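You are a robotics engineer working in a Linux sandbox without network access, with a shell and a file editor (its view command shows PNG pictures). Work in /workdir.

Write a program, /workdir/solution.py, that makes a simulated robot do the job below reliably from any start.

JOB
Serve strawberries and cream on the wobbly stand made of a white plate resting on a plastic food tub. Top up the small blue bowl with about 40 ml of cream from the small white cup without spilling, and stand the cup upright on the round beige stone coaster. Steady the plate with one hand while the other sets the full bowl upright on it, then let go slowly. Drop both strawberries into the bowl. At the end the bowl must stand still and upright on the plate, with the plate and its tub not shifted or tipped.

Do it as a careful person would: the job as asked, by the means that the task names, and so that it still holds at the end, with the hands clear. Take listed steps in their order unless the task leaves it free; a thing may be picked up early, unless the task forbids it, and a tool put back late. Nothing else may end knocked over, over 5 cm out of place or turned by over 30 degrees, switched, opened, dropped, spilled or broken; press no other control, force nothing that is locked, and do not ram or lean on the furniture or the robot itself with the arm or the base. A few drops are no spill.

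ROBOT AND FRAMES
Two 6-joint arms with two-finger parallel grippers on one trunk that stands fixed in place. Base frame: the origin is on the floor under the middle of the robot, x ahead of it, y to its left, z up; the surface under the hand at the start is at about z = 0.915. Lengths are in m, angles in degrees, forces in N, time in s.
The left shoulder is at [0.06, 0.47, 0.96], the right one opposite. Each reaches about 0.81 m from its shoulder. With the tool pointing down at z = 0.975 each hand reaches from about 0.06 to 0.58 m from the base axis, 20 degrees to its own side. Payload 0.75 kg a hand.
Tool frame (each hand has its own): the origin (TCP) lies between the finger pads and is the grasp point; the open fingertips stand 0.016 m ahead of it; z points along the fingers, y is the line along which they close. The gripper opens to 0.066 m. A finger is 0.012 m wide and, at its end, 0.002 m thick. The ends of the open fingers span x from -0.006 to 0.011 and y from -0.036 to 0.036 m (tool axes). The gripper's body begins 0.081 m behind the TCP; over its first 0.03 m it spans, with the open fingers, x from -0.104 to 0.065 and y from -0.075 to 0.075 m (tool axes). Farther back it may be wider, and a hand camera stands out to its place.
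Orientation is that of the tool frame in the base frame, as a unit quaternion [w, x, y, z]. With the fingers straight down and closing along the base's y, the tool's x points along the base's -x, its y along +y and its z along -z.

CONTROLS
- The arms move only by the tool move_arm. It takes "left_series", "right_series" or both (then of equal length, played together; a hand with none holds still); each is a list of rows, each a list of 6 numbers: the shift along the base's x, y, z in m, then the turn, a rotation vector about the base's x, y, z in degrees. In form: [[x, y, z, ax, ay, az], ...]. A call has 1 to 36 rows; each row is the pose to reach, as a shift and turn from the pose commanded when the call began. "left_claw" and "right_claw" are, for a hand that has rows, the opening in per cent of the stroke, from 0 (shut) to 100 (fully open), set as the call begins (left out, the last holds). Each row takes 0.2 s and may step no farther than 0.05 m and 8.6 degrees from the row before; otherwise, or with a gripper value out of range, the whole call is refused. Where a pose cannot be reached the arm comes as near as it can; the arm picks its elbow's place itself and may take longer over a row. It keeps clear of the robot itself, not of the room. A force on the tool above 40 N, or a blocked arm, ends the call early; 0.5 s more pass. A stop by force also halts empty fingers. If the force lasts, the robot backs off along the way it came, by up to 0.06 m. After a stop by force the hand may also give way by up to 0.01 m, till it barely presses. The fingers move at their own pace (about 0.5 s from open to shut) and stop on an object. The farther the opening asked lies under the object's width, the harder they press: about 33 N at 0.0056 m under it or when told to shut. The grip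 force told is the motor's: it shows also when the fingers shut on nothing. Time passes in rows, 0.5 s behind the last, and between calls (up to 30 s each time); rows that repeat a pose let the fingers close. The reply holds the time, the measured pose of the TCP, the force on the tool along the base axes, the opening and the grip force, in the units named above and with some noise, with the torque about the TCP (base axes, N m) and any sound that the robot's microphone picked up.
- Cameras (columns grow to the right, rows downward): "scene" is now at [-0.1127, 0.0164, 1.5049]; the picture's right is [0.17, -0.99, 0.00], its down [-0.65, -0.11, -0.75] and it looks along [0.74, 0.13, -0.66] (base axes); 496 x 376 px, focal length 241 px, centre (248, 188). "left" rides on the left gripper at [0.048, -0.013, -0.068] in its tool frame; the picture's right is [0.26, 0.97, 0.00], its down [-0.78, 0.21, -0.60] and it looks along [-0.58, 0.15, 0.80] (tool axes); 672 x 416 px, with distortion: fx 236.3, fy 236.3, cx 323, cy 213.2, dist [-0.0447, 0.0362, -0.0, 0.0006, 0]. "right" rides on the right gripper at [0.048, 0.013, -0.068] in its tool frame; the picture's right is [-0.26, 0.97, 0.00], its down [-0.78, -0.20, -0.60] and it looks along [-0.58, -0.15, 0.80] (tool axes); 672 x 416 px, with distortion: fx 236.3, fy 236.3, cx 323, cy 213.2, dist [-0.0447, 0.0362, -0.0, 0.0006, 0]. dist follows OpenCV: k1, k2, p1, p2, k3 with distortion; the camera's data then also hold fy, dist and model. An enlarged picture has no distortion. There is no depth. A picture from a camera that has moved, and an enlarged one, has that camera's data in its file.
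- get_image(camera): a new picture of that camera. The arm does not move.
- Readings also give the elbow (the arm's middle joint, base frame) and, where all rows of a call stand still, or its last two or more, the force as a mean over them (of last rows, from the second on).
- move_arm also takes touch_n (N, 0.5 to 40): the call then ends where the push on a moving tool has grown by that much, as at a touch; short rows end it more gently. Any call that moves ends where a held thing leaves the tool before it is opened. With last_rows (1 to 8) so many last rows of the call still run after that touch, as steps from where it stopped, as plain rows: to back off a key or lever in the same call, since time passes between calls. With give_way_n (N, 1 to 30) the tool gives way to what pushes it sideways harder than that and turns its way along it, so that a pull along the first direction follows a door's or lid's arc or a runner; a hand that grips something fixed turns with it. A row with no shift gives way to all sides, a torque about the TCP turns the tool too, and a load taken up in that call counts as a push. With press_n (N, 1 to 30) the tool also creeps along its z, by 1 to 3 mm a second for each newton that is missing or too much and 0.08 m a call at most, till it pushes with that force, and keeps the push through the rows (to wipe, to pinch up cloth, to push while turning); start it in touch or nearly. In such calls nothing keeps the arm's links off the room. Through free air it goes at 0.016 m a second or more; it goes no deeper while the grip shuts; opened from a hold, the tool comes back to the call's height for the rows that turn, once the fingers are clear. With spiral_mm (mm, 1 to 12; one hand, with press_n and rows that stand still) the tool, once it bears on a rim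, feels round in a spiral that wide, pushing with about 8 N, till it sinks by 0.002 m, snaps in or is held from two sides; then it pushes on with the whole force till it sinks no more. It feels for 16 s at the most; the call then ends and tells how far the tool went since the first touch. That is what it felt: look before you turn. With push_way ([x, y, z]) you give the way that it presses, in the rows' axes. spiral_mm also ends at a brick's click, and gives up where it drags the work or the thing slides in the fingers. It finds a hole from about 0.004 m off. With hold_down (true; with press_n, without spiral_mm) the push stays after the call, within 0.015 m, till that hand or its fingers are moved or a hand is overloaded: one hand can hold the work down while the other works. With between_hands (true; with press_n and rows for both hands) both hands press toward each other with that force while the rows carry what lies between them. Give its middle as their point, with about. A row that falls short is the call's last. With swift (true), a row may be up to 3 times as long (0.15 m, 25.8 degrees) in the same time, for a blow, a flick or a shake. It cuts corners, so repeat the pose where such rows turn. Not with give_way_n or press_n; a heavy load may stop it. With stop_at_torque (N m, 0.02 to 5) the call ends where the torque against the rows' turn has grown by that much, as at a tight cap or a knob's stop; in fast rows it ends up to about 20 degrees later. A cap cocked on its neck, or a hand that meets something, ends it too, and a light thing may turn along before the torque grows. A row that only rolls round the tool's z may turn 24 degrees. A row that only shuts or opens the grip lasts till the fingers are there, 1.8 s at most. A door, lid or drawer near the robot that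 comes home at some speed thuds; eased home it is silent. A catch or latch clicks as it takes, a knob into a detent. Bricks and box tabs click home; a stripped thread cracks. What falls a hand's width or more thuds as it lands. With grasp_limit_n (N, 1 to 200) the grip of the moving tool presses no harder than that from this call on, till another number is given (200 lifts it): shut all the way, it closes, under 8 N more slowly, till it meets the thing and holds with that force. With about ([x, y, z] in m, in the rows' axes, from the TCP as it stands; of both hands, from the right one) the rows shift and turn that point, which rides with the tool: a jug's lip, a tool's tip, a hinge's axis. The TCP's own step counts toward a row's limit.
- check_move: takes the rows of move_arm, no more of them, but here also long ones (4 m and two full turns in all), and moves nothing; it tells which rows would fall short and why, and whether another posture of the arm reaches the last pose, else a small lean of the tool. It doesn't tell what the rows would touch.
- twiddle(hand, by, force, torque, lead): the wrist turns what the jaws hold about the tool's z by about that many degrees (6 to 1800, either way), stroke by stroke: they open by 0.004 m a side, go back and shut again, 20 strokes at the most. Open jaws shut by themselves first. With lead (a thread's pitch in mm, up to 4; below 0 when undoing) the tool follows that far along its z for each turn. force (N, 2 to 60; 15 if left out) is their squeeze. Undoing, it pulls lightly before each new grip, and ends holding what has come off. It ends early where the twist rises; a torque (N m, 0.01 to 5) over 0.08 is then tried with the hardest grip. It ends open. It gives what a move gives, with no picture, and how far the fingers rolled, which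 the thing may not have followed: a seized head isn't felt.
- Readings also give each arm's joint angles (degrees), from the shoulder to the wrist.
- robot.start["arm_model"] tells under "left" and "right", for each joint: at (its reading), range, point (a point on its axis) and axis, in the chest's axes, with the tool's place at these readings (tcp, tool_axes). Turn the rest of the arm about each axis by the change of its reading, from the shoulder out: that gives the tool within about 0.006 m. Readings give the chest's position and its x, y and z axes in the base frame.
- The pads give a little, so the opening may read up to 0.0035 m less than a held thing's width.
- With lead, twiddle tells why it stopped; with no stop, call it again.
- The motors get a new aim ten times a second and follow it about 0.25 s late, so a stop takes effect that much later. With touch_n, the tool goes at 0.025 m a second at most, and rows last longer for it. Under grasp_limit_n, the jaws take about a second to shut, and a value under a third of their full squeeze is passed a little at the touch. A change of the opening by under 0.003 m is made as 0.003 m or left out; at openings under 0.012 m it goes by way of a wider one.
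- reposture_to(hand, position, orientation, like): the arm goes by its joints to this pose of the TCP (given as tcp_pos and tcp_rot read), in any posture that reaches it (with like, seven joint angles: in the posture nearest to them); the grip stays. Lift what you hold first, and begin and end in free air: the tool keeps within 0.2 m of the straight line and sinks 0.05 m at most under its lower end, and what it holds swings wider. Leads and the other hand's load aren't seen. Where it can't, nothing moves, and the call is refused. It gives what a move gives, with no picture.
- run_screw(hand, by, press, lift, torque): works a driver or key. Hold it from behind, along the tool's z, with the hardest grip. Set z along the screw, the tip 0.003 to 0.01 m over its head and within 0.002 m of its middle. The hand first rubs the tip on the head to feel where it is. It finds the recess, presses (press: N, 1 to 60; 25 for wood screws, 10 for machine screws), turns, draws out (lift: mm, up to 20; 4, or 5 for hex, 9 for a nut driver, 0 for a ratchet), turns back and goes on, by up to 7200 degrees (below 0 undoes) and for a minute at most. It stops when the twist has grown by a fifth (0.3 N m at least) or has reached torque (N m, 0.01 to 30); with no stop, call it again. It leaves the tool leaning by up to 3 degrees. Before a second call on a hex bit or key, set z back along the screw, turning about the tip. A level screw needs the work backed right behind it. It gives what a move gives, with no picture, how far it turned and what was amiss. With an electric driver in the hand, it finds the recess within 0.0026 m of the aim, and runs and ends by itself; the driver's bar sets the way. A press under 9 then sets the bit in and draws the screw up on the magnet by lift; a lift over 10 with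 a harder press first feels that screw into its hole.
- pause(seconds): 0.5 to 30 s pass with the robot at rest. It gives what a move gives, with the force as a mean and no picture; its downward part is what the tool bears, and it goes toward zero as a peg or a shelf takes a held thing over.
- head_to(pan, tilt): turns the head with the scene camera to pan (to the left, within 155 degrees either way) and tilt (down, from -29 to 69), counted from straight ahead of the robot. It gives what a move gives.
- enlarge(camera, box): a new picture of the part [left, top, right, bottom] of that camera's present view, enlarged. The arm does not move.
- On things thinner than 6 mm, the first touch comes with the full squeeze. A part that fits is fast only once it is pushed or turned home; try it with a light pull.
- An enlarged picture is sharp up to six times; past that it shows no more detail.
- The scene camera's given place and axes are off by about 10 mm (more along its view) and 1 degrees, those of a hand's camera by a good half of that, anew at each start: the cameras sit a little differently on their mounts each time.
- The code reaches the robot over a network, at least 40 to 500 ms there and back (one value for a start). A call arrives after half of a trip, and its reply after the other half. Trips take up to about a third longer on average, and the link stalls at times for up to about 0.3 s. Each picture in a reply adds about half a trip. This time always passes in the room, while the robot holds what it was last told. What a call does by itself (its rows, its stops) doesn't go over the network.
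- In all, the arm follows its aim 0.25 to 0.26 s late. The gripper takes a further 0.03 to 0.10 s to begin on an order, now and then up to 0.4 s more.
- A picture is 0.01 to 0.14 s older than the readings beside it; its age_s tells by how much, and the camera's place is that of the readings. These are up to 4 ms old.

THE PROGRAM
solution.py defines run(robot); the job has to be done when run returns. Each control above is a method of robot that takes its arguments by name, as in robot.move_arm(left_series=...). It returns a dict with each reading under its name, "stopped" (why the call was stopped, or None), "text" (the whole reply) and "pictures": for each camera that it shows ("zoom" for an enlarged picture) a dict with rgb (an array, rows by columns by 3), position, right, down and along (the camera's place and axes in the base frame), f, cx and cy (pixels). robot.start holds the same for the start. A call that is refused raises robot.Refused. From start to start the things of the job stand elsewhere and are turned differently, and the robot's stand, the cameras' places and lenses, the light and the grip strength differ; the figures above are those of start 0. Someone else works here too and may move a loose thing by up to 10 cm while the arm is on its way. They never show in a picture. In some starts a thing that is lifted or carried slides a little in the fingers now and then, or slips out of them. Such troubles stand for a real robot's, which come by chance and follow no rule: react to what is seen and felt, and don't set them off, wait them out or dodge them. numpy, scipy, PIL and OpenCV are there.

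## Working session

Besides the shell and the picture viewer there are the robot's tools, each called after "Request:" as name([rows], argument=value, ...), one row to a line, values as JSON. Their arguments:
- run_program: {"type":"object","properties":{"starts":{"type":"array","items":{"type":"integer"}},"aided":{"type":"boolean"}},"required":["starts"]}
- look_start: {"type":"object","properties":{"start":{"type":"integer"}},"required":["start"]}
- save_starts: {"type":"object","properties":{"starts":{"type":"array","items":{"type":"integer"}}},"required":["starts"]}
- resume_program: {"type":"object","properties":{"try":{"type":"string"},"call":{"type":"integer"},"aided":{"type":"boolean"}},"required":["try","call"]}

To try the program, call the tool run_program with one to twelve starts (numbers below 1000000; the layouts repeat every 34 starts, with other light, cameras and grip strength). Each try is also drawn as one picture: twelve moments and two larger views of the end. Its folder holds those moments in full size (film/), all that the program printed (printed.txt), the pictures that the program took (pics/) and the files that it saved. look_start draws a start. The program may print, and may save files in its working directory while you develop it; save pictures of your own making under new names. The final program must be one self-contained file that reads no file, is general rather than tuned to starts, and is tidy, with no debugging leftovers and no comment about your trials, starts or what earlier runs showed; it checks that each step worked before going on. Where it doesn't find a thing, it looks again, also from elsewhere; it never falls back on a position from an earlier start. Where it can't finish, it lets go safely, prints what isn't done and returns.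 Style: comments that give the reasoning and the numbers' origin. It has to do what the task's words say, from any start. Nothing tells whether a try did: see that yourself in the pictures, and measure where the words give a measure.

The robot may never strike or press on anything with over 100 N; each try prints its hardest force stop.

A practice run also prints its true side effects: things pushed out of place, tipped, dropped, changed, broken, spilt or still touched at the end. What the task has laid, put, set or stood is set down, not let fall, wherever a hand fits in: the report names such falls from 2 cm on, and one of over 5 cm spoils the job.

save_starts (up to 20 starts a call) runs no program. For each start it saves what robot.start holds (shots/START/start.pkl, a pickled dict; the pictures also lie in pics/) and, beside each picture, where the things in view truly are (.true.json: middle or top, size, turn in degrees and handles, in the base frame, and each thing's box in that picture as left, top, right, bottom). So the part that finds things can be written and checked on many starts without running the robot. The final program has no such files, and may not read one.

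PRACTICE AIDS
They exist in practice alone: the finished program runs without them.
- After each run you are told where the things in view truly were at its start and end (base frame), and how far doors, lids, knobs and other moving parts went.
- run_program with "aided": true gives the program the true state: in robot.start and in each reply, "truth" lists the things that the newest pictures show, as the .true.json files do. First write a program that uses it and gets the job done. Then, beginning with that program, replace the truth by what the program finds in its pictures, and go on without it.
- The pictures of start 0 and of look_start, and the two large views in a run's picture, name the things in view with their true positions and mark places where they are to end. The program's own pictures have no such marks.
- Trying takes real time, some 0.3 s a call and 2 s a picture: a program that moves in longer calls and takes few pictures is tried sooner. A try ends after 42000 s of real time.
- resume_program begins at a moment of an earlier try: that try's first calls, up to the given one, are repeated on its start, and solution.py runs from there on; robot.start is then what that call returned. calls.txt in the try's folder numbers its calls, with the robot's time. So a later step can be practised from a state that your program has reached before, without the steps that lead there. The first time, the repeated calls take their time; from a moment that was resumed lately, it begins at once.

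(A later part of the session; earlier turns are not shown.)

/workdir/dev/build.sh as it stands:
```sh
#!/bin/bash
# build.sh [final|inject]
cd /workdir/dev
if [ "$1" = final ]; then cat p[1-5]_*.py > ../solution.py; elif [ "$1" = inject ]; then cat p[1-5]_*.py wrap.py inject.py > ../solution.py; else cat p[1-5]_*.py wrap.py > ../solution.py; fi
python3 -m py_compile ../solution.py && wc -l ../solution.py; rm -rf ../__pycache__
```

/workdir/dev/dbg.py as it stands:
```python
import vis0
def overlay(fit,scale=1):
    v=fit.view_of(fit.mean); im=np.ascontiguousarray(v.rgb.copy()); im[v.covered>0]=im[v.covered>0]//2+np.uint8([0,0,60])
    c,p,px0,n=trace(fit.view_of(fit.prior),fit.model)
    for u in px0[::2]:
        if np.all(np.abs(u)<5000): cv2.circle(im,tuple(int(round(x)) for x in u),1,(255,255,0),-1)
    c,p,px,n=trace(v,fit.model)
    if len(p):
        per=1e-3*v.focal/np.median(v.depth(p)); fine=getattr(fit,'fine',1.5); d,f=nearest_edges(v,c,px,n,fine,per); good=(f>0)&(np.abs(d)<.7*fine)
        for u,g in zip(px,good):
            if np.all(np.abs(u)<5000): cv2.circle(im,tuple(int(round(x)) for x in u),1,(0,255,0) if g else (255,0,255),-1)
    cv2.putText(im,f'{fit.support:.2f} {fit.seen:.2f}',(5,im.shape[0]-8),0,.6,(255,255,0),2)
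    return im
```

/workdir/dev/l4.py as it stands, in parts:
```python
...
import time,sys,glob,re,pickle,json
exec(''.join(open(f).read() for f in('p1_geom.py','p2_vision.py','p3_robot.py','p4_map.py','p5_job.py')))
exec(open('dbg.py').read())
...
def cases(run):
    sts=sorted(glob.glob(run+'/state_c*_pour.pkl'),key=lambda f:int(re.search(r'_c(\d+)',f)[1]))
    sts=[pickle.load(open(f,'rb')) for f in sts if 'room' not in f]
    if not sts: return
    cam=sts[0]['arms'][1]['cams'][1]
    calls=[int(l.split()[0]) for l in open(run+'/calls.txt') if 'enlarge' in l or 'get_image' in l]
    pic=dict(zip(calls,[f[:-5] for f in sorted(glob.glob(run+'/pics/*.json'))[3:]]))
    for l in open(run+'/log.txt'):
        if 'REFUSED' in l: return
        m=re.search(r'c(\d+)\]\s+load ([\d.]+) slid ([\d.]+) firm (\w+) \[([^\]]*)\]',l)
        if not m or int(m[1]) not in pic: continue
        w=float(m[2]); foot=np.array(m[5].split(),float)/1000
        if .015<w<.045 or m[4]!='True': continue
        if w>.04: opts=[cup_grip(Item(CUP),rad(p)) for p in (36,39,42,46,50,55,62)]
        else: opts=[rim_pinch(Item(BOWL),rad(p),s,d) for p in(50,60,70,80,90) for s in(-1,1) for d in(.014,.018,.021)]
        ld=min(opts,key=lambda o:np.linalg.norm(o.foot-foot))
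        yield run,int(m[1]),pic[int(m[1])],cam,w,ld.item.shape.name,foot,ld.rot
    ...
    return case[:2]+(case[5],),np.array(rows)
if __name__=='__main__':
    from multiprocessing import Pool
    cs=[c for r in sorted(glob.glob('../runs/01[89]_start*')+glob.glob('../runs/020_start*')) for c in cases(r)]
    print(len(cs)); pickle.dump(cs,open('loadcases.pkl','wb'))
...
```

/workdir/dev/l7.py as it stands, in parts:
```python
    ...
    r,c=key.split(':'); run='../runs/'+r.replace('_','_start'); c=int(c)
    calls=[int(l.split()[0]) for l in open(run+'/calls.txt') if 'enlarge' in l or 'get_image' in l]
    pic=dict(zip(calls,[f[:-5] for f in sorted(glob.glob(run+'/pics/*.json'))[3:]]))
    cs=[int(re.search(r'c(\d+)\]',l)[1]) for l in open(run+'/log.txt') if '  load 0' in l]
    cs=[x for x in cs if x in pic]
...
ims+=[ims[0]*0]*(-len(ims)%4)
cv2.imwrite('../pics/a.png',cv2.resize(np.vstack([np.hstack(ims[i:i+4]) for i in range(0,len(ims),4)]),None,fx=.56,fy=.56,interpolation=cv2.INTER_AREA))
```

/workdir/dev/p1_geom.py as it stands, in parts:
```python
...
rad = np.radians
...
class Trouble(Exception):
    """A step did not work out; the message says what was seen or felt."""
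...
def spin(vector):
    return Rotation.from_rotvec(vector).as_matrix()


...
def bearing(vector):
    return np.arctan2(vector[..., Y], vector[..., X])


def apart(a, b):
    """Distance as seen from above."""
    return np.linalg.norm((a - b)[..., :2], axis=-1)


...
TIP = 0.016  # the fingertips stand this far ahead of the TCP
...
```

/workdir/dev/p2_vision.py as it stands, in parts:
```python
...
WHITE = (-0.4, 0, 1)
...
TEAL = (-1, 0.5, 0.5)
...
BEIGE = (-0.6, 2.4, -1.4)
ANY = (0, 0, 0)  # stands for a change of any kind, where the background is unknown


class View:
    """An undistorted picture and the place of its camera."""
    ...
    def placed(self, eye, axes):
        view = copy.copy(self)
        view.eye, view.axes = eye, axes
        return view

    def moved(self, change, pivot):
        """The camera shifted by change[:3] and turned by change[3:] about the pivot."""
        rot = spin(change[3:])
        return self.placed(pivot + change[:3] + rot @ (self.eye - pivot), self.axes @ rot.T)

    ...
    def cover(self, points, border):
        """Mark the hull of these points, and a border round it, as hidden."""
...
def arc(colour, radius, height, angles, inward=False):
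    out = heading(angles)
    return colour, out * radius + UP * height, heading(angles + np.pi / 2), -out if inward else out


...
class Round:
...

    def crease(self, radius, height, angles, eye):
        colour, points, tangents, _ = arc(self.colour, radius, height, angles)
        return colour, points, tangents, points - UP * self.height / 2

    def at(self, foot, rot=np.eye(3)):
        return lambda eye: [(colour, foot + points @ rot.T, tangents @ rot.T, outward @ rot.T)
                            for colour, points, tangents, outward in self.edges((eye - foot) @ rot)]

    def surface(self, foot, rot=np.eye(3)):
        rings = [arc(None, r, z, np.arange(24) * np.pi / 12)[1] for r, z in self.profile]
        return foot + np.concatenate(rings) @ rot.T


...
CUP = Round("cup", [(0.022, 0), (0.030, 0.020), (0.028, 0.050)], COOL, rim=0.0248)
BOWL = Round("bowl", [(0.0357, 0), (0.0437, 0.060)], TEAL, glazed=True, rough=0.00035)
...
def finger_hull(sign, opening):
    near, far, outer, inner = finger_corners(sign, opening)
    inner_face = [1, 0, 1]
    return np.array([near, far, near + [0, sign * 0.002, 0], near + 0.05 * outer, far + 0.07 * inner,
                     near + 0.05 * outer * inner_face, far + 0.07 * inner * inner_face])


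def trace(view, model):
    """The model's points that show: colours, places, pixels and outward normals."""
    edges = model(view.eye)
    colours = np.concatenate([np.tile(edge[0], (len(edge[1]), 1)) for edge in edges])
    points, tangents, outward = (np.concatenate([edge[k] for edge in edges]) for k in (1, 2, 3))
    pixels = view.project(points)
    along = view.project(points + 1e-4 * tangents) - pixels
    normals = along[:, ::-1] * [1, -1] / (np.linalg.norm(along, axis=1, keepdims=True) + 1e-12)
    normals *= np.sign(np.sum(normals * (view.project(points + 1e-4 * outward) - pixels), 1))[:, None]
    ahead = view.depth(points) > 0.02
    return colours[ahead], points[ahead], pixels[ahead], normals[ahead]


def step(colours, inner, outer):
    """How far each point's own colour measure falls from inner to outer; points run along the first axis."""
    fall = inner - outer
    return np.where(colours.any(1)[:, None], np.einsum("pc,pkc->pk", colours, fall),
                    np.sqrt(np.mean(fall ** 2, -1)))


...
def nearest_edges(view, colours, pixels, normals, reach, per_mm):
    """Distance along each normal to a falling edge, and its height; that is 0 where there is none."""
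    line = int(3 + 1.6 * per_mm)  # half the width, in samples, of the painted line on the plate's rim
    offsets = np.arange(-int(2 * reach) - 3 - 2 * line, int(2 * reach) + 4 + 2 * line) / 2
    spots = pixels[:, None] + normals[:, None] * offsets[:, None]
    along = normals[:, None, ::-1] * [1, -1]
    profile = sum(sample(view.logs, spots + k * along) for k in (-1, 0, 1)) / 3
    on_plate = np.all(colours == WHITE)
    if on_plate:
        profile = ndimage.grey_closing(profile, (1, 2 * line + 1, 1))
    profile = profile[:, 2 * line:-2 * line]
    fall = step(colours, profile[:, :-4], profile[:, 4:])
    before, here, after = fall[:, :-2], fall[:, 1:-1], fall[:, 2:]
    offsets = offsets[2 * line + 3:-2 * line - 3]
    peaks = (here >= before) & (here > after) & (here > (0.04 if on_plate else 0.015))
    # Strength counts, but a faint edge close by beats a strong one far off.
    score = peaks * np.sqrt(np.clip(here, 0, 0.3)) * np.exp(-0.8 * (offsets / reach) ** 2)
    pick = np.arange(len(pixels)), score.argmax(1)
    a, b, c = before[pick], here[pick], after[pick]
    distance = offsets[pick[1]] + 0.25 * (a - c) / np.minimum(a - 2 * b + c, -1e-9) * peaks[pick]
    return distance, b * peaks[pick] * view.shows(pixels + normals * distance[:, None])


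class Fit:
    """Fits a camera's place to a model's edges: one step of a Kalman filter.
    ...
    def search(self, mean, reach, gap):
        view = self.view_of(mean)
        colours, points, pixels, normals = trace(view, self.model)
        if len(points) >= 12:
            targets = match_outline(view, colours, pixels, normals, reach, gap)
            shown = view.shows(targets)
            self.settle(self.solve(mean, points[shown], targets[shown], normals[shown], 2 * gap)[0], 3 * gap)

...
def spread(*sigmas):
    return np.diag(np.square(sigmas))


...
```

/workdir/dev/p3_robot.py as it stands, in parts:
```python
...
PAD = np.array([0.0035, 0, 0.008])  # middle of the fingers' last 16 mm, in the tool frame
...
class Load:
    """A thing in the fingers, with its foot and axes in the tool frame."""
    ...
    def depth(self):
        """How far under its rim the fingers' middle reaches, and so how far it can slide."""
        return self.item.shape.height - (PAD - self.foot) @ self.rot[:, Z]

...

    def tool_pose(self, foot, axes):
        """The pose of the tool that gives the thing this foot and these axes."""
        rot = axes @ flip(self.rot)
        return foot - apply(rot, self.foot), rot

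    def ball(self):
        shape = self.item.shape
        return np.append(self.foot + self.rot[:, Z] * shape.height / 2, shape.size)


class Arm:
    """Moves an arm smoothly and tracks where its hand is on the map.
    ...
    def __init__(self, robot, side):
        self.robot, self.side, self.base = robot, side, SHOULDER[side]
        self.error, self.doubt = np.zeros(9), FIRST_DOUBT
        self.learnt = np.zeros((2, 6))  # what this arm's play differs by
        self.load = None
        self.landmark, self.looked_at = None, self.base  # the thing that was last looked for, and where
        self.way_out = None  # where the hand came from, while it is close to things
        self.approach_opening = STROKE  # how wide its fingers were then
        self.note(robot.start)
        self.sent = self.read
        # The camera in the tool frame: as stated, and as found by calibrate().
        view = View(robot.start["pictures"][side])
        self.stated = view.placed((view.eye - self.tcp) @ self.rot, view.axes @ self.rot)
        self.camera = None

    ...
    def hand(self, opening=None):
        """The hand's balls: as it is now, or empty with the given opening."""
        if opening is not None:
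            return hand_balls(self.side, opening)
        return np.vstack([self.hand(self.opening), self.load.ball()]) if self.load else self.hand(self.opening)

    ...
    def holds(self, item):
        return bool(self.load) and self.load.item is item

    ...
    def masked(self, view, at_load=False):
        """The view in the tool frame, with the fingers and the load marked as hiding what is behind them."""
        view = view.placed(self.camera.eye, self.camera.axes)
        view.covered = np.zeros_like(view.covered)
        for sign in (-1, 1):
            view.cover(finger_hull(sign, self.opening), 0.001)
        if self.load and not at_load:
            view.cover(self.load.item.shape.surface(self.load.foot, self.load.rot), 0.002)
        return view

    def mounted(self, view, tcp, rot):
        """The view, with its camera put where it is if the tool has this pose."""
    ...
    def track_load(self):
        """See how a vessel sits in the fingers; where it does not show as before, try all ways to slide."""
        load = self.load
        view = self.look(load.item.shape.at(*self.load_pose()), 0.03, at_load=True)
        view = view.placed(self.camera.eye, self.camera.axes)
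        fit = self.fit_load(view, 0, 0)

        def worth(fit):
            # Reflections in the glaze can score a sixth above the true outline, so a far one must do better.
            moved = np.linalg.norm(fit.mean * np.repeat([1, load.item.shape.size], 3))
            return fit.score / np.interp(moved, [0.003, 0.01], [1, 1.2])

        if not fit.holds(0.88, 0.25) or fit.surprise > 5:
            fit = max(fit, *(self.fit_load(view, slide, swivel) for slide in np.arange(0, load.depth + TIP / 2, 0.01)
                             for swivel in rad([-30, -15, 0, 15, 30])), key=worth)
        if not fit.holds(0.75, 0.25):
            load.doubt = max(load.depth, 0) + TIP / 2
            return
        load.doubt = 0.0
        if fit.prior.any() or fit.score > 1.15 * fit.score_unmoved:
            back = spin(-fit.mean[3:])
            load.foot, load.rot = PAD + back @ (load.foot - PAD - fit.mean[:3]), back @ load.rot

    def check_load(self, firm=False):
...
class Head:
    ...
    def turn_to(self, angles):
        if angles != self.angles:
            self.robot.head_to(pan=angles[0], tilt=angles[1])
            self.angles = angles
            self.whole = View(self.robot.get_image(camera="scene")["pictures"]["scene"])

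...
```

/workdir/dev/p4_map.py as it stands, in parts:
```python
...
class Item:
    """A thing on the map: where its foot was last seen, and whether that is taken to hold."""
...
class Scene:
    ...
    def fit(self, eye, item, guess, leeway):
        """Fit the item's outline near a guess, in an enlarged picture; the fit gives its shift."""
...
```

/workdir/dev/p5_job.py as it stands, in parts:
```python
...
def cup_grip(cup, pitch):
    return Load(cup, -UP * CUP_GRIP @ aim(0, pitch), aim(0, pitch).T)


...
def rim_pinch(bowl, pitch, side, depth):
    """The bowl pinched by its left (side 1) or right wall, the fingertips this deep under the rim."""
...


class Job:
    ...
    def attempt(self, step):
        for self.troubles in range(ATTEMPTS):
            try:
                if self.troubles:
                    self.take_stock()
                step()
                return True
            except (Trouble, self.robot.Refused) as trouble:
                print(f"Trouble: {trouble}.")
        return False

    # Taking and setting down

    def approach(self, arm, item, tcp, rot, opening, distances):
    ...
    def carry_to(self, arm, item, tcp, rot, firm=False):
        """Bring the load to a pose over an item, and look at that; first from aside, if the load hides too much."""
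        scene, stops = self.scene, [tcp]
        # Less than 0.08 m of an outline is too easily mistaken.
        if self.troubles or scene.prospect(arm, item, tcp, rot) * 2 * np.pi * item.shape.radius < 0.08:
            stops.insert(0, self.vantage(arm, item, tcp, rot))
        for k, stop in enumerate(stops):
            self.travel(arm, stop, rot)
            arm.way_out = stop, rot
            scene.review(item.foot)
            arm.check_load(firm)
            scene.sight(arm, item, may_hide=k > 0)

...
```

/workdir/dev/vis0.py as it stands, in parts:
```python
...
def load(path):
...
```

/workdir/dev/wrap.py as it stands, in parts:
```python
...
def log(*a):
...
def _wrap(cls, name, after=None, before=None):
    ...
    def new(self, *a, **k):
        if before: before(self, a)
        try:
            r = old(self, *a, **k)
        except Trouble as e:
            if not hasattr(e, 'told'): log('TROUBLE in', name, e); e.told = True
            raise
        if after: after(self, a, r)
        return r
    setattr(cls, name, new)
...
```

View /workdir/pics/a.png

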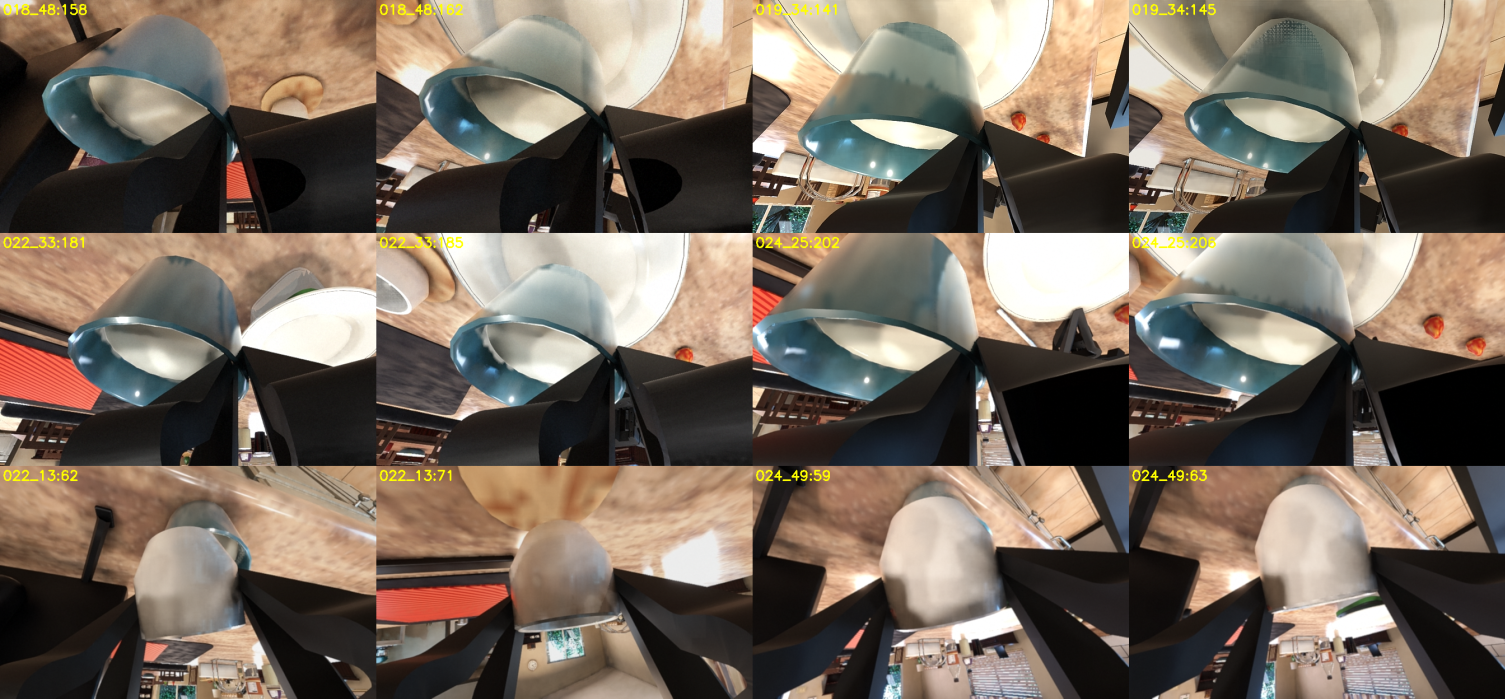

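```bash
cd /workdir/dev && mkdir -p old/c17 && cp p[1-5]_*.py old/c17/ && cat > l8.py <<'EOF'
# regression for track_load: (a) prior = logged pose -> must stay; (b) prior displaced -> must come back
import time,sys,glob,re,pickle,json,os
exec(''.join(open(f).read() for f in('p1_geom.py','p2_vision.py','p3_robot.py','p4_map.py','p5_job.py')))
exec(open('dbg.py').read())
np.set_printoptions(precision=1,suppress=True,linewidth=200)
def cases(run):
    sts=sorted(glob.glob(run+'/state_c*_pour.pkl'),key=lambda f:int(re.search(r'_c(\d+)',f)[1]))
    sts=[pickle.load(open(f,'rb')) for f in sts if 'room' not in f]
    if not sts: return
    cam=sts[0]['arms'][1]['cams'][1]
    calls=[int(l.split()[0]) for l in open(run+'/calls.txt') if 'enlarge' in l or 'get_image' in l]
    pic=dict(zip(calls,[f[:-5] for f in sorted(glob.glob(run+'/pics/*.json'))[3:]]))
    for l in open(run+'/log.txt'):
        if 'REFUSED' in l: return
        m=re.search(r'c(\d+)\]\s+load ([\d.]+) slid ([\d.]+) firm (\w+) \[([^\]]*)\]',l)
        if not m or int(m[1]) not in pic: continue
        w=float(m[2]); foot=np.array(m[5].split(),float)/1000
        if run.endswith('024_start59') and w<.01: foot=np.array([.0308,.0336,.0534])
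        elif .015<w<.045 or m[4]!='True': continue
        if w>.04: opts=[cup_grip(Item(CUP),rad(p)) for p in (33,36,39,42,46,50,55,62)]
        else: opts=[rim_pinch(Item(BOWL),rad(p),s,d) for p in(50,60,70,80,90) for s in(-1,1) for d in(.014,.018,.021)]
        ld=min(opts,key=lambda o:np.linalg.norm(o.foot-foot))
        yield run,int(m[1]),pic[int(m[1])],cam,w,ld.item.shape.name,foot,ld.rot
def setup(case):
    run,c,pic,cam,w,name,foot,rot=case
    v=View(vis0.load(pic)).placed(*cam)
    for s in(-1,1): v.cover(finger_hull(s,w),.001)
    a=Arm.__new__(Arm); a.load=Load(Item(CUP if name=='cup' else BOWL),foot,rot); a.opening=w
    a.look=lambda *k,**kk:v; a.camera=v; a.load_pose=lambda:(a.load.foot,a.load.rot)
    return a,v
def work(case):
    out=[]; rng=np.random.default_rng(case[1]+len(case[0]))
    for k in range(2):
        a,v=setup(case); ld=a.load; pts=ld.item.shape.surface(ld.foot,ld.rot)
        if k:
            back=spin(np.array([0,rad(rng.uniform(-12,12)),0]))
            ld.foot,ld.rot=PAD+back@(ld.foot-PAD)+rng.uniform(.005,.014)*ld.rot[:,Z]*[1,0,1],back@ld.rot
        t=time.time(); a.track_load()
        out+=[np.linalg.norm(ld.item.shape.surface(ld.foot,ld.rot)-pts,axis=1).mean()*1000,ld.doubt>0,time.time()-t]
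    return case[:2]+(case[5],),out
def report(res):
    for kind in('cup','bowl'):
        r=[x for x in res if x[0][2]==kind]
        if not r: continue
        v=np.array([x[1] for x in r],float)
        for k,name in((0,'stay'),(3,'back')):
            bad=[(x[0][0][8:].replace('start',''),x[0][1],round(x[1][k]),'d'*int(x[1][k+1])) for x in r if x[1][k]>5 or x[1][k+1]]
            print(kind,name,len(r),'median',np.median(v[:,k]).round(1),'bad',len(bad),'doubt',int(v[:,k+1].sum()),'t',v[:,k+2].mean().round(2),bad[:14])
if __name__=='__main__':
    from multiprocessing import Pool
    cs=[c for r in sorted(glob.glob('../runs/01[89]_start*')+glob.glob('../runs/02*_start*')) for c in cases(r)]
    cs=[c for c in cs if c[5] in sys.argv[1]]
    with Pool(2) as p: res=p.map(work,cs,4)
    report(res)
EOF
export OMP_NUM_THREADS=1; time python3 l8.py bowl
```

```text
bowl stay 305 median 0.0 bad 16 doubt 3 t 0.67 [('018_36', 171, 16, ''), ('018_36', 176, 10, ''), ('018_43', 146, 0, 'd'), ('019_15', 130, 6, ''), ('019_15', 133, 35, ''), ('019_15', 136, 6, ''), ('020_33', 252, 0, 'd'), ('020_33', 256, 8, ''), ('022_2', 200, 10, ''), ('022_4', 158, 6, ''), ('023_10', 143, 9, ''), ('023_14', 146, 5, ''), ('024_49', 137, 22, ''), ('024_49', 140, 0, 'd')]
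bowl back 305 median 1.8 bad 38 doubt 6 t 2.56 [('018_45', 162, 20, ''), ('018_46', 155, 25, ''), ('018_46', 160, 9, ''), ('019_15', 128, 16, ''), ('019_15', 130, 13, ''), ('019_15', 136, 7, ''), ('019_22', 140, 7, ''), ('019_23', 137, 8, 'd'), ('019_28', 140, 6, ''), ('019_32', 144, 5, ''), ('019_32', 148, 11, ''), ('019_32', 153, 16, ''), ('020_12', 163, 10, 'd'), ('020_33', 252, 9, '')]
real	8m19.620s
user	16m24.118s
sys	0m1.931s
```

```bash
cd /workdir/dev && cat > l9.py <<'EOF'
exec(open('l8.py').read().split("if __name__")[0])
V=sys.argv[1]
if 'v' in V:
    def step(colours, inner, outer):
        fall = inner - outer
        return np.where(colours.any(1)[:, None], np.einsum("pc,pkc->pk", colours, fall),
                    np.sqrt(np.mean(fall ** 2, -1)) + 2*np.minimum(fall@TEAL,0))
def fit_load(self, view, slide, swivel):
    load, shape = self.load, self.load.item.shape
    def model(eye):
        e=(eye-load.foot)@load.rot
        edges=[(TEAL if 't' in V else ANY, *edge[1:]) for edge in shape.edges(e)]
        if 'r' in V and e[Z]>shape.height:
            half=np.arccos(min(shape.top_radius/apart(e,0),1))
            edges.append(arc(TEAL,shape.top_radius-float(os.environ.get('W',.002)),shape.height,bearing(e)+np.arange(-half,half,2*np.pi/96),inward=True))
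        return [(c,load.foot+p@load.rot.T,t@load.rot.T,o@load.rot.T) for c,p,t,o in edges]
    return Fit(lambda x: view.moved(x, PAD), model, np.append(slide * load.rot[:, Z] * [1, 0, 1], [0, swivel, 0]),
               spread(0.004, 0.0015, 0.004, *rad([2, 6, 2])), 0.01 * view.focal / view.depth(load.ball()[:3]),
               shape.rough, tries=3)
Arm.fit_load=fit_load
cs=[c for r in sorted(glob.glob('../runs/01[89]_start*')+glob.glob('../runs/02*_start*')) for c in cases(r) if c[5]=='bowl']
if len(sys.argv)>2:
    ims=[]
    for key in sys.argv[2:]:
        r,c=key.split(':'); case=[x for x in cs if x[0].endswith(r.replace('_','_start')) and x[1]==int(c)][0]
        a,v=setup(case); f=a.fit_load(v,0,0); im=overlay(f); cv2.putText(im,f'{key} {f.score:.2f} {f.surprise:.0f}',(5,20),0,.6,(255,255,0),2); ims.append(cv2.resize(im,(672,416)))
    ims+=[ims[0]*0]*(-len(ims)%3)
    cv2.imwrite('../pics/a.png',cv2.resize(np.vstack([np.hstack(ims[i:i+3]) for i in range(0,len(ims),3)]),None,fx=.75,fy=.75,interpolation=cv2.INTER_AREA)[...,::-1])
else:
    from multiprocessing import Pool
    with Pool(2) as p: res=p.map(work,cs,4)
    print(V); report(res)
EOF
export OMP_NUM_THREADS=1; python3 l9.py vr 024_59:157 024_59:160 018_36:171 019_15:133 024_49:137 018_43:146 020_33:252 022_2:200 023_10:143
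```

```text
(no output)
```

View /workdir/pics/a.png

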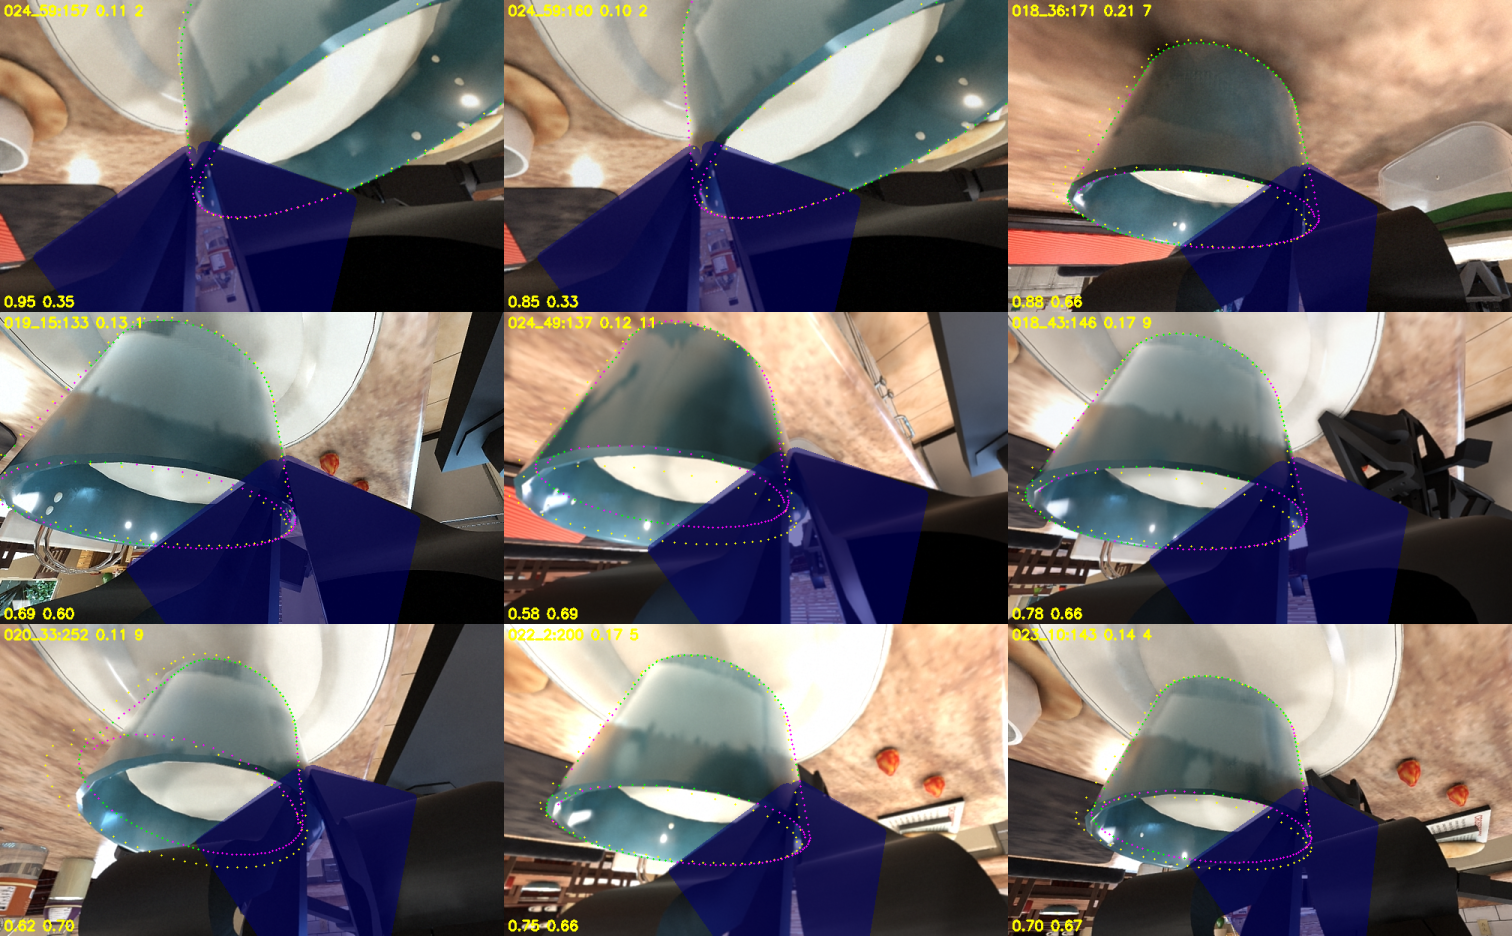

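```bash
cd /workdir/dev && python3 - <<'EOF'
s=open('p3_robot.py').read()
old="""            fit = max(fit, *(self.fit_load(view, slide, swivel) for slide in np.arange(0, load.depth + TIP / 2, 0.01)
                             for swivel in rad([-30, -15, 0, 15, 30])), key=worth)
"""
new="""            fit = max([fit] + [self.fit_load(view, slide, swivel) for slide in np.arange(0, load.depth + TIP / 2, 0.01)
                               for swivel in rad([-30, -15, 0, 15, 30])], key=worth)
"""
assert old in s
open('p3_robot.py','w').write(s.replace(old,new))
s=open('l10.py').read().replace("'d'*r[8]","'d'*int(r[8])")
open('l10.py','w').write(s)
EOF
cat > l11.py <<'EOF'
# view the sequential fits of given runs: l11.py kind run...
exec(open('l10.py').read().split("if __name__")[0])
ims=[]
for key in sys.argv[2:]:
    r,_,cs=key.partition(':')
    for seq in seqs('../runs/'+r.replace('_','_start')):
        if seq[2]!=sys.argv[1]: continue
        run,cam,name,rows=seq; ld,f=first(seq)
        for k,(c,pic,w,slid,firm,foot) in enumerate(rows):
            a,v=arm_for(ld,cam,pic,w)
            if k: a.track_load()
            if cs and str(c) not in cs.split(','): continue
            f=a.fit_load(v,0,0); g=copy.copy(f); g.mean=f.prior
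            im=cv2.resize(overlay(g),(672,416)); cv2.putText(im,f'{r}:{c} slid {ld.slid*1000:.0f}/{slid:.0f} sc {f.score:.2f}',(5,20),0,.7,(255,255,0),2); ims.append(im)
ims+=[ims[0]*0]*(-len(ims)%3)
cv2.imwrite('../pics/a.png',cv2.resize(np.vstack([np.hstack(ims[i:i+3]) for i in range(0,len(ims),3)]),None,fx=.75,fy=.75,interpolation=cv2.INTER_AREA)[...,::-1])
EOF
export OMP_NUM_THREADS=1; V=vr python3 l11.py bowl 018_48:158,162,167 024_25:199,202,206,210 022_33:181,185
```

```text
(no output)
```

View /workdir/pics/a.png

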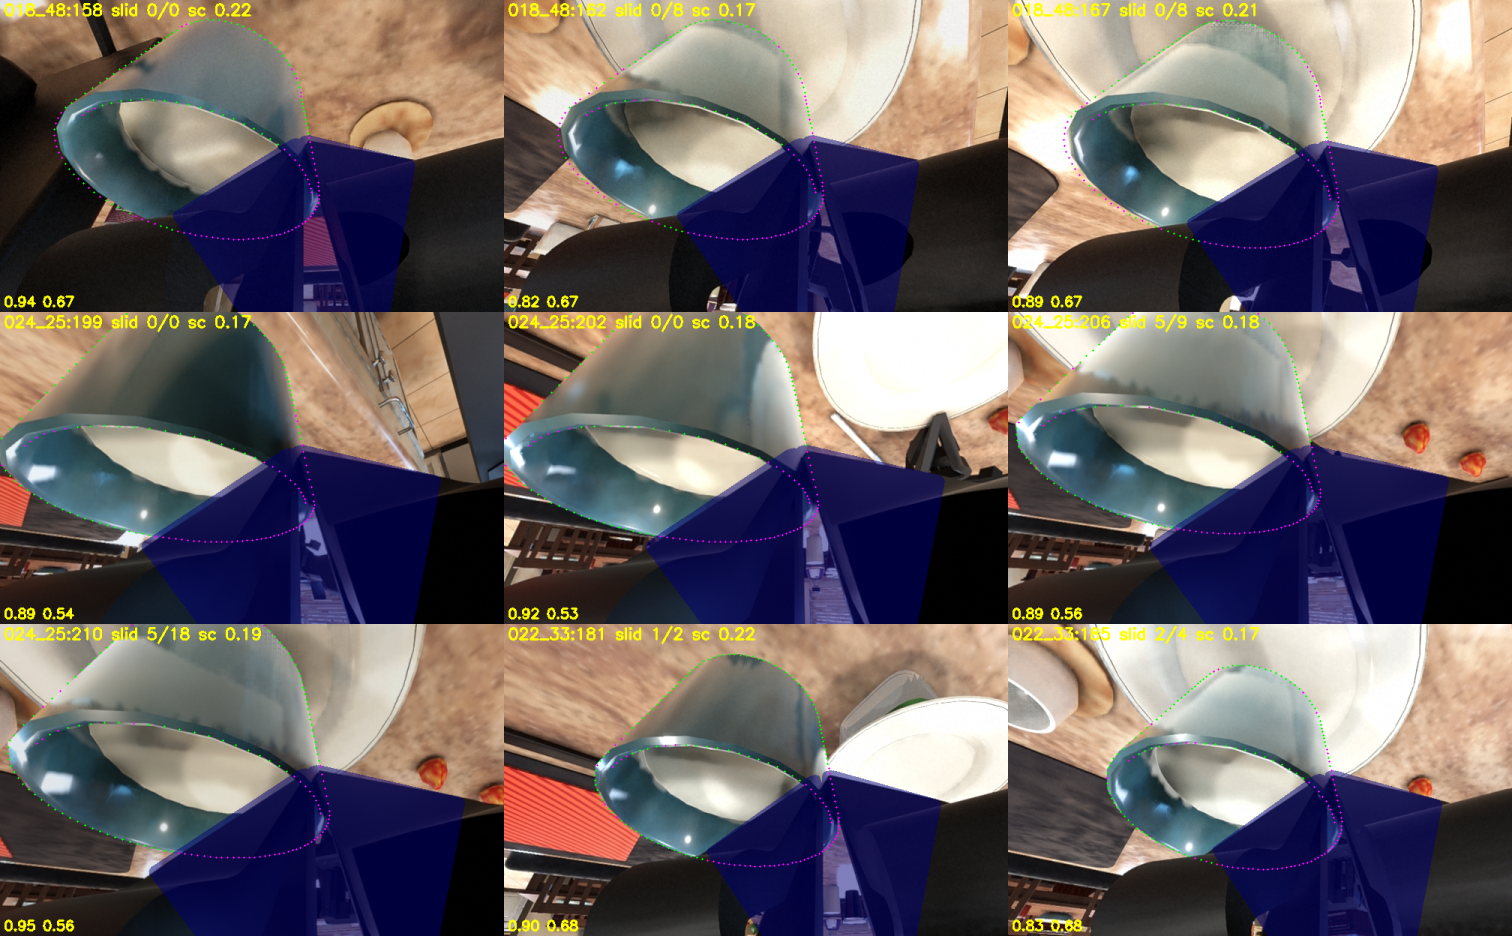

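```bash
cd /workdir/dev && export OMP_NUM_THREADS=1; (for v in vr r tr x; do V=$v python3 l10.py bowl; done > l10.out 2>&1); cut -c1-900 l10.out
```

```text
Still running in the background as job /tmp/bash_jobs.1000/6e18564dae96 (pid 9832).
```

```bash
cd /workdir/dev && cut -c1-900 l10.out; ps aux | grep l10 | head -4
```

```text
vr 62 248 first support/score [0.916, 0.219] t 0.94 doubt []
 differ [('018_48', 162, 0, 8, np.True_), ('018_48', 167, 0, 8, np.True_), ('019_34', 145, 7, 6, np.False_), ('022_33', 185, 2, 3, np.True_), ('022_33', 189, 2, 3, np.True_), ('024_25', 206, 5, 9, np.True_), ('024_25', 210, 5, 18, np.True_), ('024_59', 157, 1, 19, np.True_), ('024_59', 160, 1, 24, np.True_), ('024_59', 174, 1, 27, np.True_)]
 back median 0.4 bad 12 [('018_45', 159, 14, 'd'), ('018_48', 162, 9, ''), ('020_12', 189, 11, 'd'), ('022_12', 223, 13, ''), ('022_4', 153, 11, ''), ('023_12', 149, 26, ''), ('023_12', 157, 28, ''), ('023_14', 146, 8, 'd'), ('024_49', 143, 5, ''), ('024_53', 159, 7, ''), ('024_59', 160, 21, ''), ('024_59', 174, 16, 'd')]
r 62 248 first support/score [0.915, 0.219] t 0.79 doubt [('024_59', 160)]
 differ [('018_48', 162, 0, 8, np.True_), ('018_48', 167, 0, 8, np.True_), ('019_34', 145, 7, 6, np.False_), ('022_33', 185, 0, 3, np.True_), ('022_33', 189, 0, 3, np.True_), ('024_25', 206, 5, 9, np.True_), ('024_25', 210, 5, 18, np.True_), ('024_59', 157, 0, 19, np.True_), ('024_59', 160, 18, 24, np.False_), ('024_59', 174, 0, 27, np.True_)]
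 back median 0.4 bad 17 [('018_48', 162, 8, ''), ('019_15', 128, 20, ''), ('022_12', 159, 25, ''), ('022_4', 158, 17, ''), ('023_12', 149, 26, ''), ('023_12', 157, 28, ''), ('024_25', 206, 13, 'd'), ('024_25', 210, 9, ''), ('024_50', 150, 6, ''), ('024_53', 159, 7, 'd'), ('024_56', 150, 23, ''), ('024_56', 154, 13, ''), ('024_59', 154, 21, ''), ('024_59', 157, 12, 'd'), ('024_59', 160, 20, ''), ('024_59', 174, 32, '')]
tr 62 248 first support/score [0.872, 0.191] t 1.71 doubt [('018_30', 143), ('018_36', 176), ('018_38', 159), ('018_43', 146), ('018_45', 162), ('018_46', 152), ('018_46', 155), ('018_46', 160), ('018_47', 197), ('018_48', 162), ('018_7', 134), ('018_7', 138), ('019_15', 136), ('019_19', 146), ('019_22', 135), ('019_31', 134), ('019_32', 148), ('019_34', 141), ('020_12', 161), ('020_12', 163), ('020_12', 173), ('020_12', 175), ('020_12', 187), ('020_12', 189), ('020_12', 202), ('020_12', 204), ('020_2', 195), ('020_2', 198), ('020_3', 189), ('020_33', 252), ('020_33', 256), ('022_11', 129), ('022_13', 201), ('022_2', 200), ('022_3', 180), ('022_3', 186), ('022_30', 146), ('022_33', 185), ('022_4', 153), ('022_4', 158), ('023_0', 137), ('023_10', 143), ('023_17', 154), ('023_3', 189), ('023_3', 194), ('023_7', 264), ('024_49', 140), ('024_49', 143), ('024_51', 144), ('024_53', 155), ('024
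 differ [('018_30', 143, 17, 3, np.False_), ('018_36', 176, 18, 0, np.False_), ('018_38', 159, 16, 0, np.False_), ('018_43', 146, 18, 0, np.False_), ('018_45', 162, 18, 0, np.False_), ('018_46', 152, 18, 0, np.False_), ('018_46', 155, 18, 0, np.False_), ('018_46', 160, 18, 0, np.False_), ('018_47', 197, 17, 2, np.False_), ('018_48', 162, 17, 8, np.False_), ('018_48', 167, 1, 8, np.True_), ('018_7', 134, 17, 0, np.False_), ('018_7', 138, 17, 0, np.False_), ('019_15', 136, 18, 0, np.False_), ('019_19', 146, 17, 0, np.False_), ('019_22', 135, 18, 0, np.False_), ('019_31', 134, 16, 0, np.False_), ('019_32', 148, 18, 1, np.False_), ('019_34', 141, 19, 0, np.False_), ('020_12', 161, 19, 0, np.False_), ('020_12', 163, 19, 0, np.False_), ('020_12', 173, 19, 0, np.False_), ('020_12', 175, 19, 0, np.False_), ('020_12', 187, 19, 2, np.False_), ('020_12', 189, 19, 2, np.False_), ('020_12', 202, 19, 
 back median 0.4 bad 55 [('018_30', 143, 7, 'd'), ('018_36', 173, 7, 'd'), ('018_36', 176, 10, 'd'), ('018_38', 159, 12, 'd'), ('018_43', 146, 12, 'd'), ('018_45', 159, 14, 'd'), ('018_45', 162, 14, 'd'), ('018_46', 152, 8, 'd'), ('018_46', 155, 9, 'd'), ('018_46', 160, 13, 'd'), ('018_48', 162, 14, 'd'), ('018_7', 134, 9, 'd'), ('018_7', 138, 15, 'd'), ('019_15', 136, 14, 'd'), ('019_19', 146, 11, 'd'), ('019_22', 135, 11, 'd')]
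x 62 248 first support/score [0.945, 0.229] t 0.27 doubt [('024_25', 199), ('024_59', 157)]
 differ [('018_48', 167, 2, 8, np.True_), ('019_34', 145, 7, 6, np.False_), ('022_33', 185, 3, 3, np.True_), ('022_33', 189, 3, 3, np.True_), ('024_25', 199, 12, 0, np.False_), ('024_25', 206, 0, 9, np.True_), ('024_25', 210, 0, 18, np.True_), ('024_59', 160, 0, 24, np.True_), ('024_59', 174, 0, 27, np.True_)]
 back median 0.8 bad 13 [('019_22', 140, 16, ''), ('019_29', 159, 6, ''), ('020_13', 163, 8, 'd'), ('022_33', 185, 8, ''), ('023_10', 140, 21, ''), ('024_25', 206, 7, ''), ('024_25', 210, 8, ''), ('024_49', 140, 12, 'd'), ('024_56', 154, 14, ''), ('024_59', 154, 29, ''), ('024_59', 157, 32, ''), ('024_59', 160, 29, ''), ('024_59', 174, 32, '')]
agent    10189  0.0  0.0   4320  2668 ?        S    18:41   0:00 grep l10
```

```bash
cd /workdir/dev && export OMP_NUM_THREADS=1; (for v in vq xq; do V=$v python3 l10.py cup; done > l10.out 2>&1); cut -c1-1200 l10.out
```

```text
vq 69 439 first support/score [0.95, 0.237] t 1.59 doubt [('018_30', 55), ('018_36', 72), ('018_36', 85), ('018_38', 60), ('018_43', 67), ('018_45', 53), ('018_45', 64), ('018_47', 64), ('018_47', 79), ('018_48', 53), ('018_7', 50), ('019_15', 51), ('019_19', 55), ('019_19', 73), ('019_22', 54), ('019_22', 62), ('019_22', 70), ('019_28', 49), ('019_31', 51), ('019_32', 55), ('019_32', 71), ('020_12', 56), ('020_13', 51), ('020_2', 109), ('020_33', 115), ('020_5', 119), ('020_5', 131), ('020_5', 133), ('020_9', 60), ('020_9', 77), ('022_11', 50), ('022_12', 57), ('022_13', 53), ('022_2', 56), ('022_30', 53), ('022_33', 56), ('023_0', 54), ('023_10', 52), ('023_12', 53), ('023_16', 52), ('023_25', 53), ('023_5', 146), ('023_8', 57), ('023_9', 54), ('024_25', 63), ('024_41', 48), ('024_49', 55), ('024_53', 62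), ('024_57', 49)]
 differ [('018_30', 55, 31, 0, np.False_), ('018_36', 72, 35, 0, np.False_), ('018_36', 85, 35, 0, np.False_), ('018_38', 60, 34, -1, np.False_), ('018_43', 67, 32, 0, np.False_), ('018_45', 53, 33, 0, np.False_), ('018_45', 64, 33, 0, np.False_), ('018_47', 64, 33, 0, np.False_), ('018_47', 79, 33, 1, np.False_), ('018_48', 53, 32, 1, np.False_), ('018_7', 50, 34, 0, np.False_), ('019_15', 51, 33, 0, np.False_), ('019_19', 55, 33, 0, np.False_), ('019_19', 73, 33, 0, np.False_), ('019_22', 54, 32, 1, np.False_), ('019_22', 62, 32, 1, np.False_), ('019_22', 70, 32, 1, np.False_), ('019_28', 49, 33, 0, np.False_), ('019_31', 51, 34, 0, np.False_), ('019_32', 55, 33, 0, np.False_), ('019_32', 71, 33, 1, np.False_), ('020_12', 56, 33, 1, np.False_), ('020_13', 51, 33, 3, np.False_), ('020_13', 80, 5, 1, np.True_), ('020_2', 109, 32, 0, np.False_), ('020_33', 115, 34, 2, np.False_), ('020_5', 119, 31, 0, np.False_), ('020_5', 131, 31, 0, np.False_), ('020_5', 133, 31, 0, np.False_), ('020_9', 60, 34, 0, np.False_), ('020_9', 77, 34, 0, np.False_), ('022_11', 50, 32, 0, np.False_), ('022_12', 57, 31, 0, np.False_), ('022_13', 53, 34, 2, np.False_), ('022_2', 56, 33, 0, np.False_), ('022
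xq 69 439 first support/score [0.963, 0.242] t 0.29 doubt [('019_22', 62)]
 differ [('019_22', 62, 33, 1, np.False_)]
```

```bash
cd /workdir/dev && python3 - <<'EOF'
def sub(f,*pairs):
    s=open(f).read()
    for old,new in pairs:
        assert s.count(old)==1,(f,old,s.count(old))
        s=s.replace(old,new)
    open(f,'w').write(s)
sub('p2_vision.py',
("""ANY = (0, 0, 0)  # stands for a change of any kind, where the background is unknown
""","""# Where the background is unknown, a fourth figure lets a change of any kind count, unless the measure rises.
ANY = (0, 0, 0, 1)
ANY_BUT_TEAL = (*TEAL, 1)  # the cream's edge has teal outside it, so it can't pass for the bowl's outline
"""),
("""    def crease(self, radius""","""    def held_edges(self, eye):
        \"\"\"The outline before any background; where glaze makes it faint, also the 3 mm wide rim's near edge.\"\"\"
        edges = [(ANY_BUT_TEAL if self.glazed else ANY, *edge[1:]) for edge in self.edges(eye)]
        if self.glazed and eye[Z] > self.height:
            half = np.arccos(min(self.top_radius / apart(eye, 0), 1))
            near = bearing(eye) + np.arange(-half, half, np.pi / 48)
            edges.append(arc(self.colour, self.top_radius - 0.003, self.height, near, inward=True))
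        return edges

    def crease(self, radius"""),
("""    def at(self, foot, rot=np.eye(3)):
        return lambda eye: [(colour, foot + points @ rot.T, tangents @ rot.T, outward @ rot.T)
                            for colour, points, tangents, outward in self.edges((eye - foot) @ rot)]
""","""    def at(self, foot, rot=np.eye(3), held=False):
        edges = self.held_edges if held else self.edges
        return lambda eye: [(colour, foot + points @ rot.T, tangents @ rot.T, outward @ rot.T)
                            for colour, points, tangents, outward in edges((eye - foot) @ rot)]
"""),
("np.tile(edge[0], (len(edge[1]), 1))","np.tile((*edge[0], 0)[:4], (len(edge[1]), 1))"),
("""    return np.where(colours.any(1)[:, None], np.einsum("pc,pkc->pk", colours, fall),
                    np.sqrt(np.mean(fall ** 2, -1)))
""","""    own = np.einsum("pc,pkc->pk", colours[:, :3], fall)
    return np.where(colours[:, 3:], np.sqrt(np.mean(fall ** 2, -1)) + 2 * np.minimum(own, 0), own)
"""),
("np.all(colours == WHITE)","np.all(colours[:, :3] == WHITE)"))
sub('p3_robot.py',
("""    def tool_pose(self, foot, axes):""","""    def displaced(self, change):
        \"\"\"Its foot and axes, if the camera must be moved by this change about the pads to see it as before.\"\"\"
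        back = spin(-change[3:])
        return PAD + back @ (self.foot - PAD - change[:3]), back @ self.rot

    def tool_pose(self, foot, axes):"""),
("""        load, shape = self.load, self.load.item.shape

        def model(eye):
            return [(ANY, *edge[1:]) for edge in shape.at(load.foot, load.rot)(eye)]

""","""        load, shape = self.load, self.load.item.shape
        model = shape.at(load.foot, load.rot, held=True)
"""),
("""            # Reflections in the glaze can score a sixth above the true outline, so a far one must do better.
""","""            if Load(load.item, *load.displaced(fit.mean)).depth < -TIP / 2:
                return 0  # there it would be out of the fingers
            # Reflections in the glaze can score a sixth above the true outline, so a far one must do better.
"""),
("""        if not fit.holds(0.88, 0.25) or fit.surprise > 5:""","""        if not fit.holds(0.88, 0.25) or fit.surprise > 5 or not worth(fit):"""),
("""        if not fit.holds(0.75, 0.25):
            load.doubt""","""        if not fit.holds(0.75, 0.25) or not worth(fit):
            load.doubt"""),
("""            back = spin(-fit.mean[3:])
            load.foot, load.rot = PAD + back @ (load.foot - PAD - fit.mean[:3]), back @ load.rot
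""","""            load.foot, load.rot = load.displaced(fit.mean)
"""),
("""        self.landmark, self.looked_at = None, self.base  # the thing that was last looked for, and where
""","""        self.landmark, self.looked_at = None, self.base  # the thing that was last looked for, and where
        self.missed = None  # the thing that the camera last failed to show
"""))
sub('p4_map.py',
("""                return view
            raise Trouble(f"the {arm.side} camera does not""","""                return view
            arm.missed = item
            raise Trouble(f"the {arm.side} camera does not"""))
sub('p5_job.py',
("if self.troubles or scene.prospect","if arm.missed is item or scene.prospect"),
("""            except (Trouble, self.robot.Refused) as trouble:
                print(f"Trouble: {trouble}.")
""","""            except (Trouble, self.robot.Refused) as trouble:
                print(f"Trouble: {trouble}.")
            except (ArithmeticError, LookupError, TypeError, ValueError, AttributeError, cv2.error) as error:
                # An odd picture or reading must not end the job with a full vessel in the hand.
                print(f"Trouble: {error!r}.")
"""))
EOF
mv lvar.py old/lvar.py; export OMP_NUM_THREADS=1; (V=q python3 l10.py cup; V=x python3 l10.py bowl) > l10.out 2>&1; cut -c1-900 l10.out
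```

```text
q 69 439 first support/score [0.963, 0.242] t 0.31 doubt [('019_22', 62)]
 differ [('019_22', 62, 33, 1, np.False_)]
x 62 248 first support/score [0.916, 0.219] t 0.82 doubt []
 differ [('018_48', 162, 0, 8, np.True_), ('018_48', 167, 0, 8, np.True_), ('019_34', 145, 7, 6, np.False_), ('022_33', 185, 2, 3, np.True_), ('022_33', 189, 2, 3, np.True_), ('024_25', 206, 5, 9, np.True_), ('024_25', 210, 5, 18, np.True_), ('024_59', 157, 1, 19, np.True_), ('024_59', 160, 1, 24, np.True_), ('024_59', 174, 1, 27, np.True_)]
 back median 0.4 bad 11 [('018_45', 159, 14, 'd'), ('018_48', 162, 9, ''), ('020_12', 189, 11, 'd'), ('022_12', 223, 13, ''), ('022_4', 153, 11, ''), ('023_12', 149, 26, ''), ('023_12', 157, 28, ''), ('023_14', 146, 8, 'd'), ('024_49', 143, 5, ''), ('024_53', 159, 7, ''), ('024_59', 160, 21, '')]
```

```bash
cd /workdir/dev && python3 - <<'EOF'
s=open('wrap.py').read()
old="""            raise
        if after:"""
new="""            raise
        except Exception as e:
            if not hasattr(e, 'told'): log('TROUBLE (error) in', name, traceback.format_exc()); e.told = True
            raise
        if after:"""
assert s.count(old)==1
open('wrap.py','w').write(s.replace(old,new))
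EOF
./build.sh
```

```text
2176 ../solution.py
```

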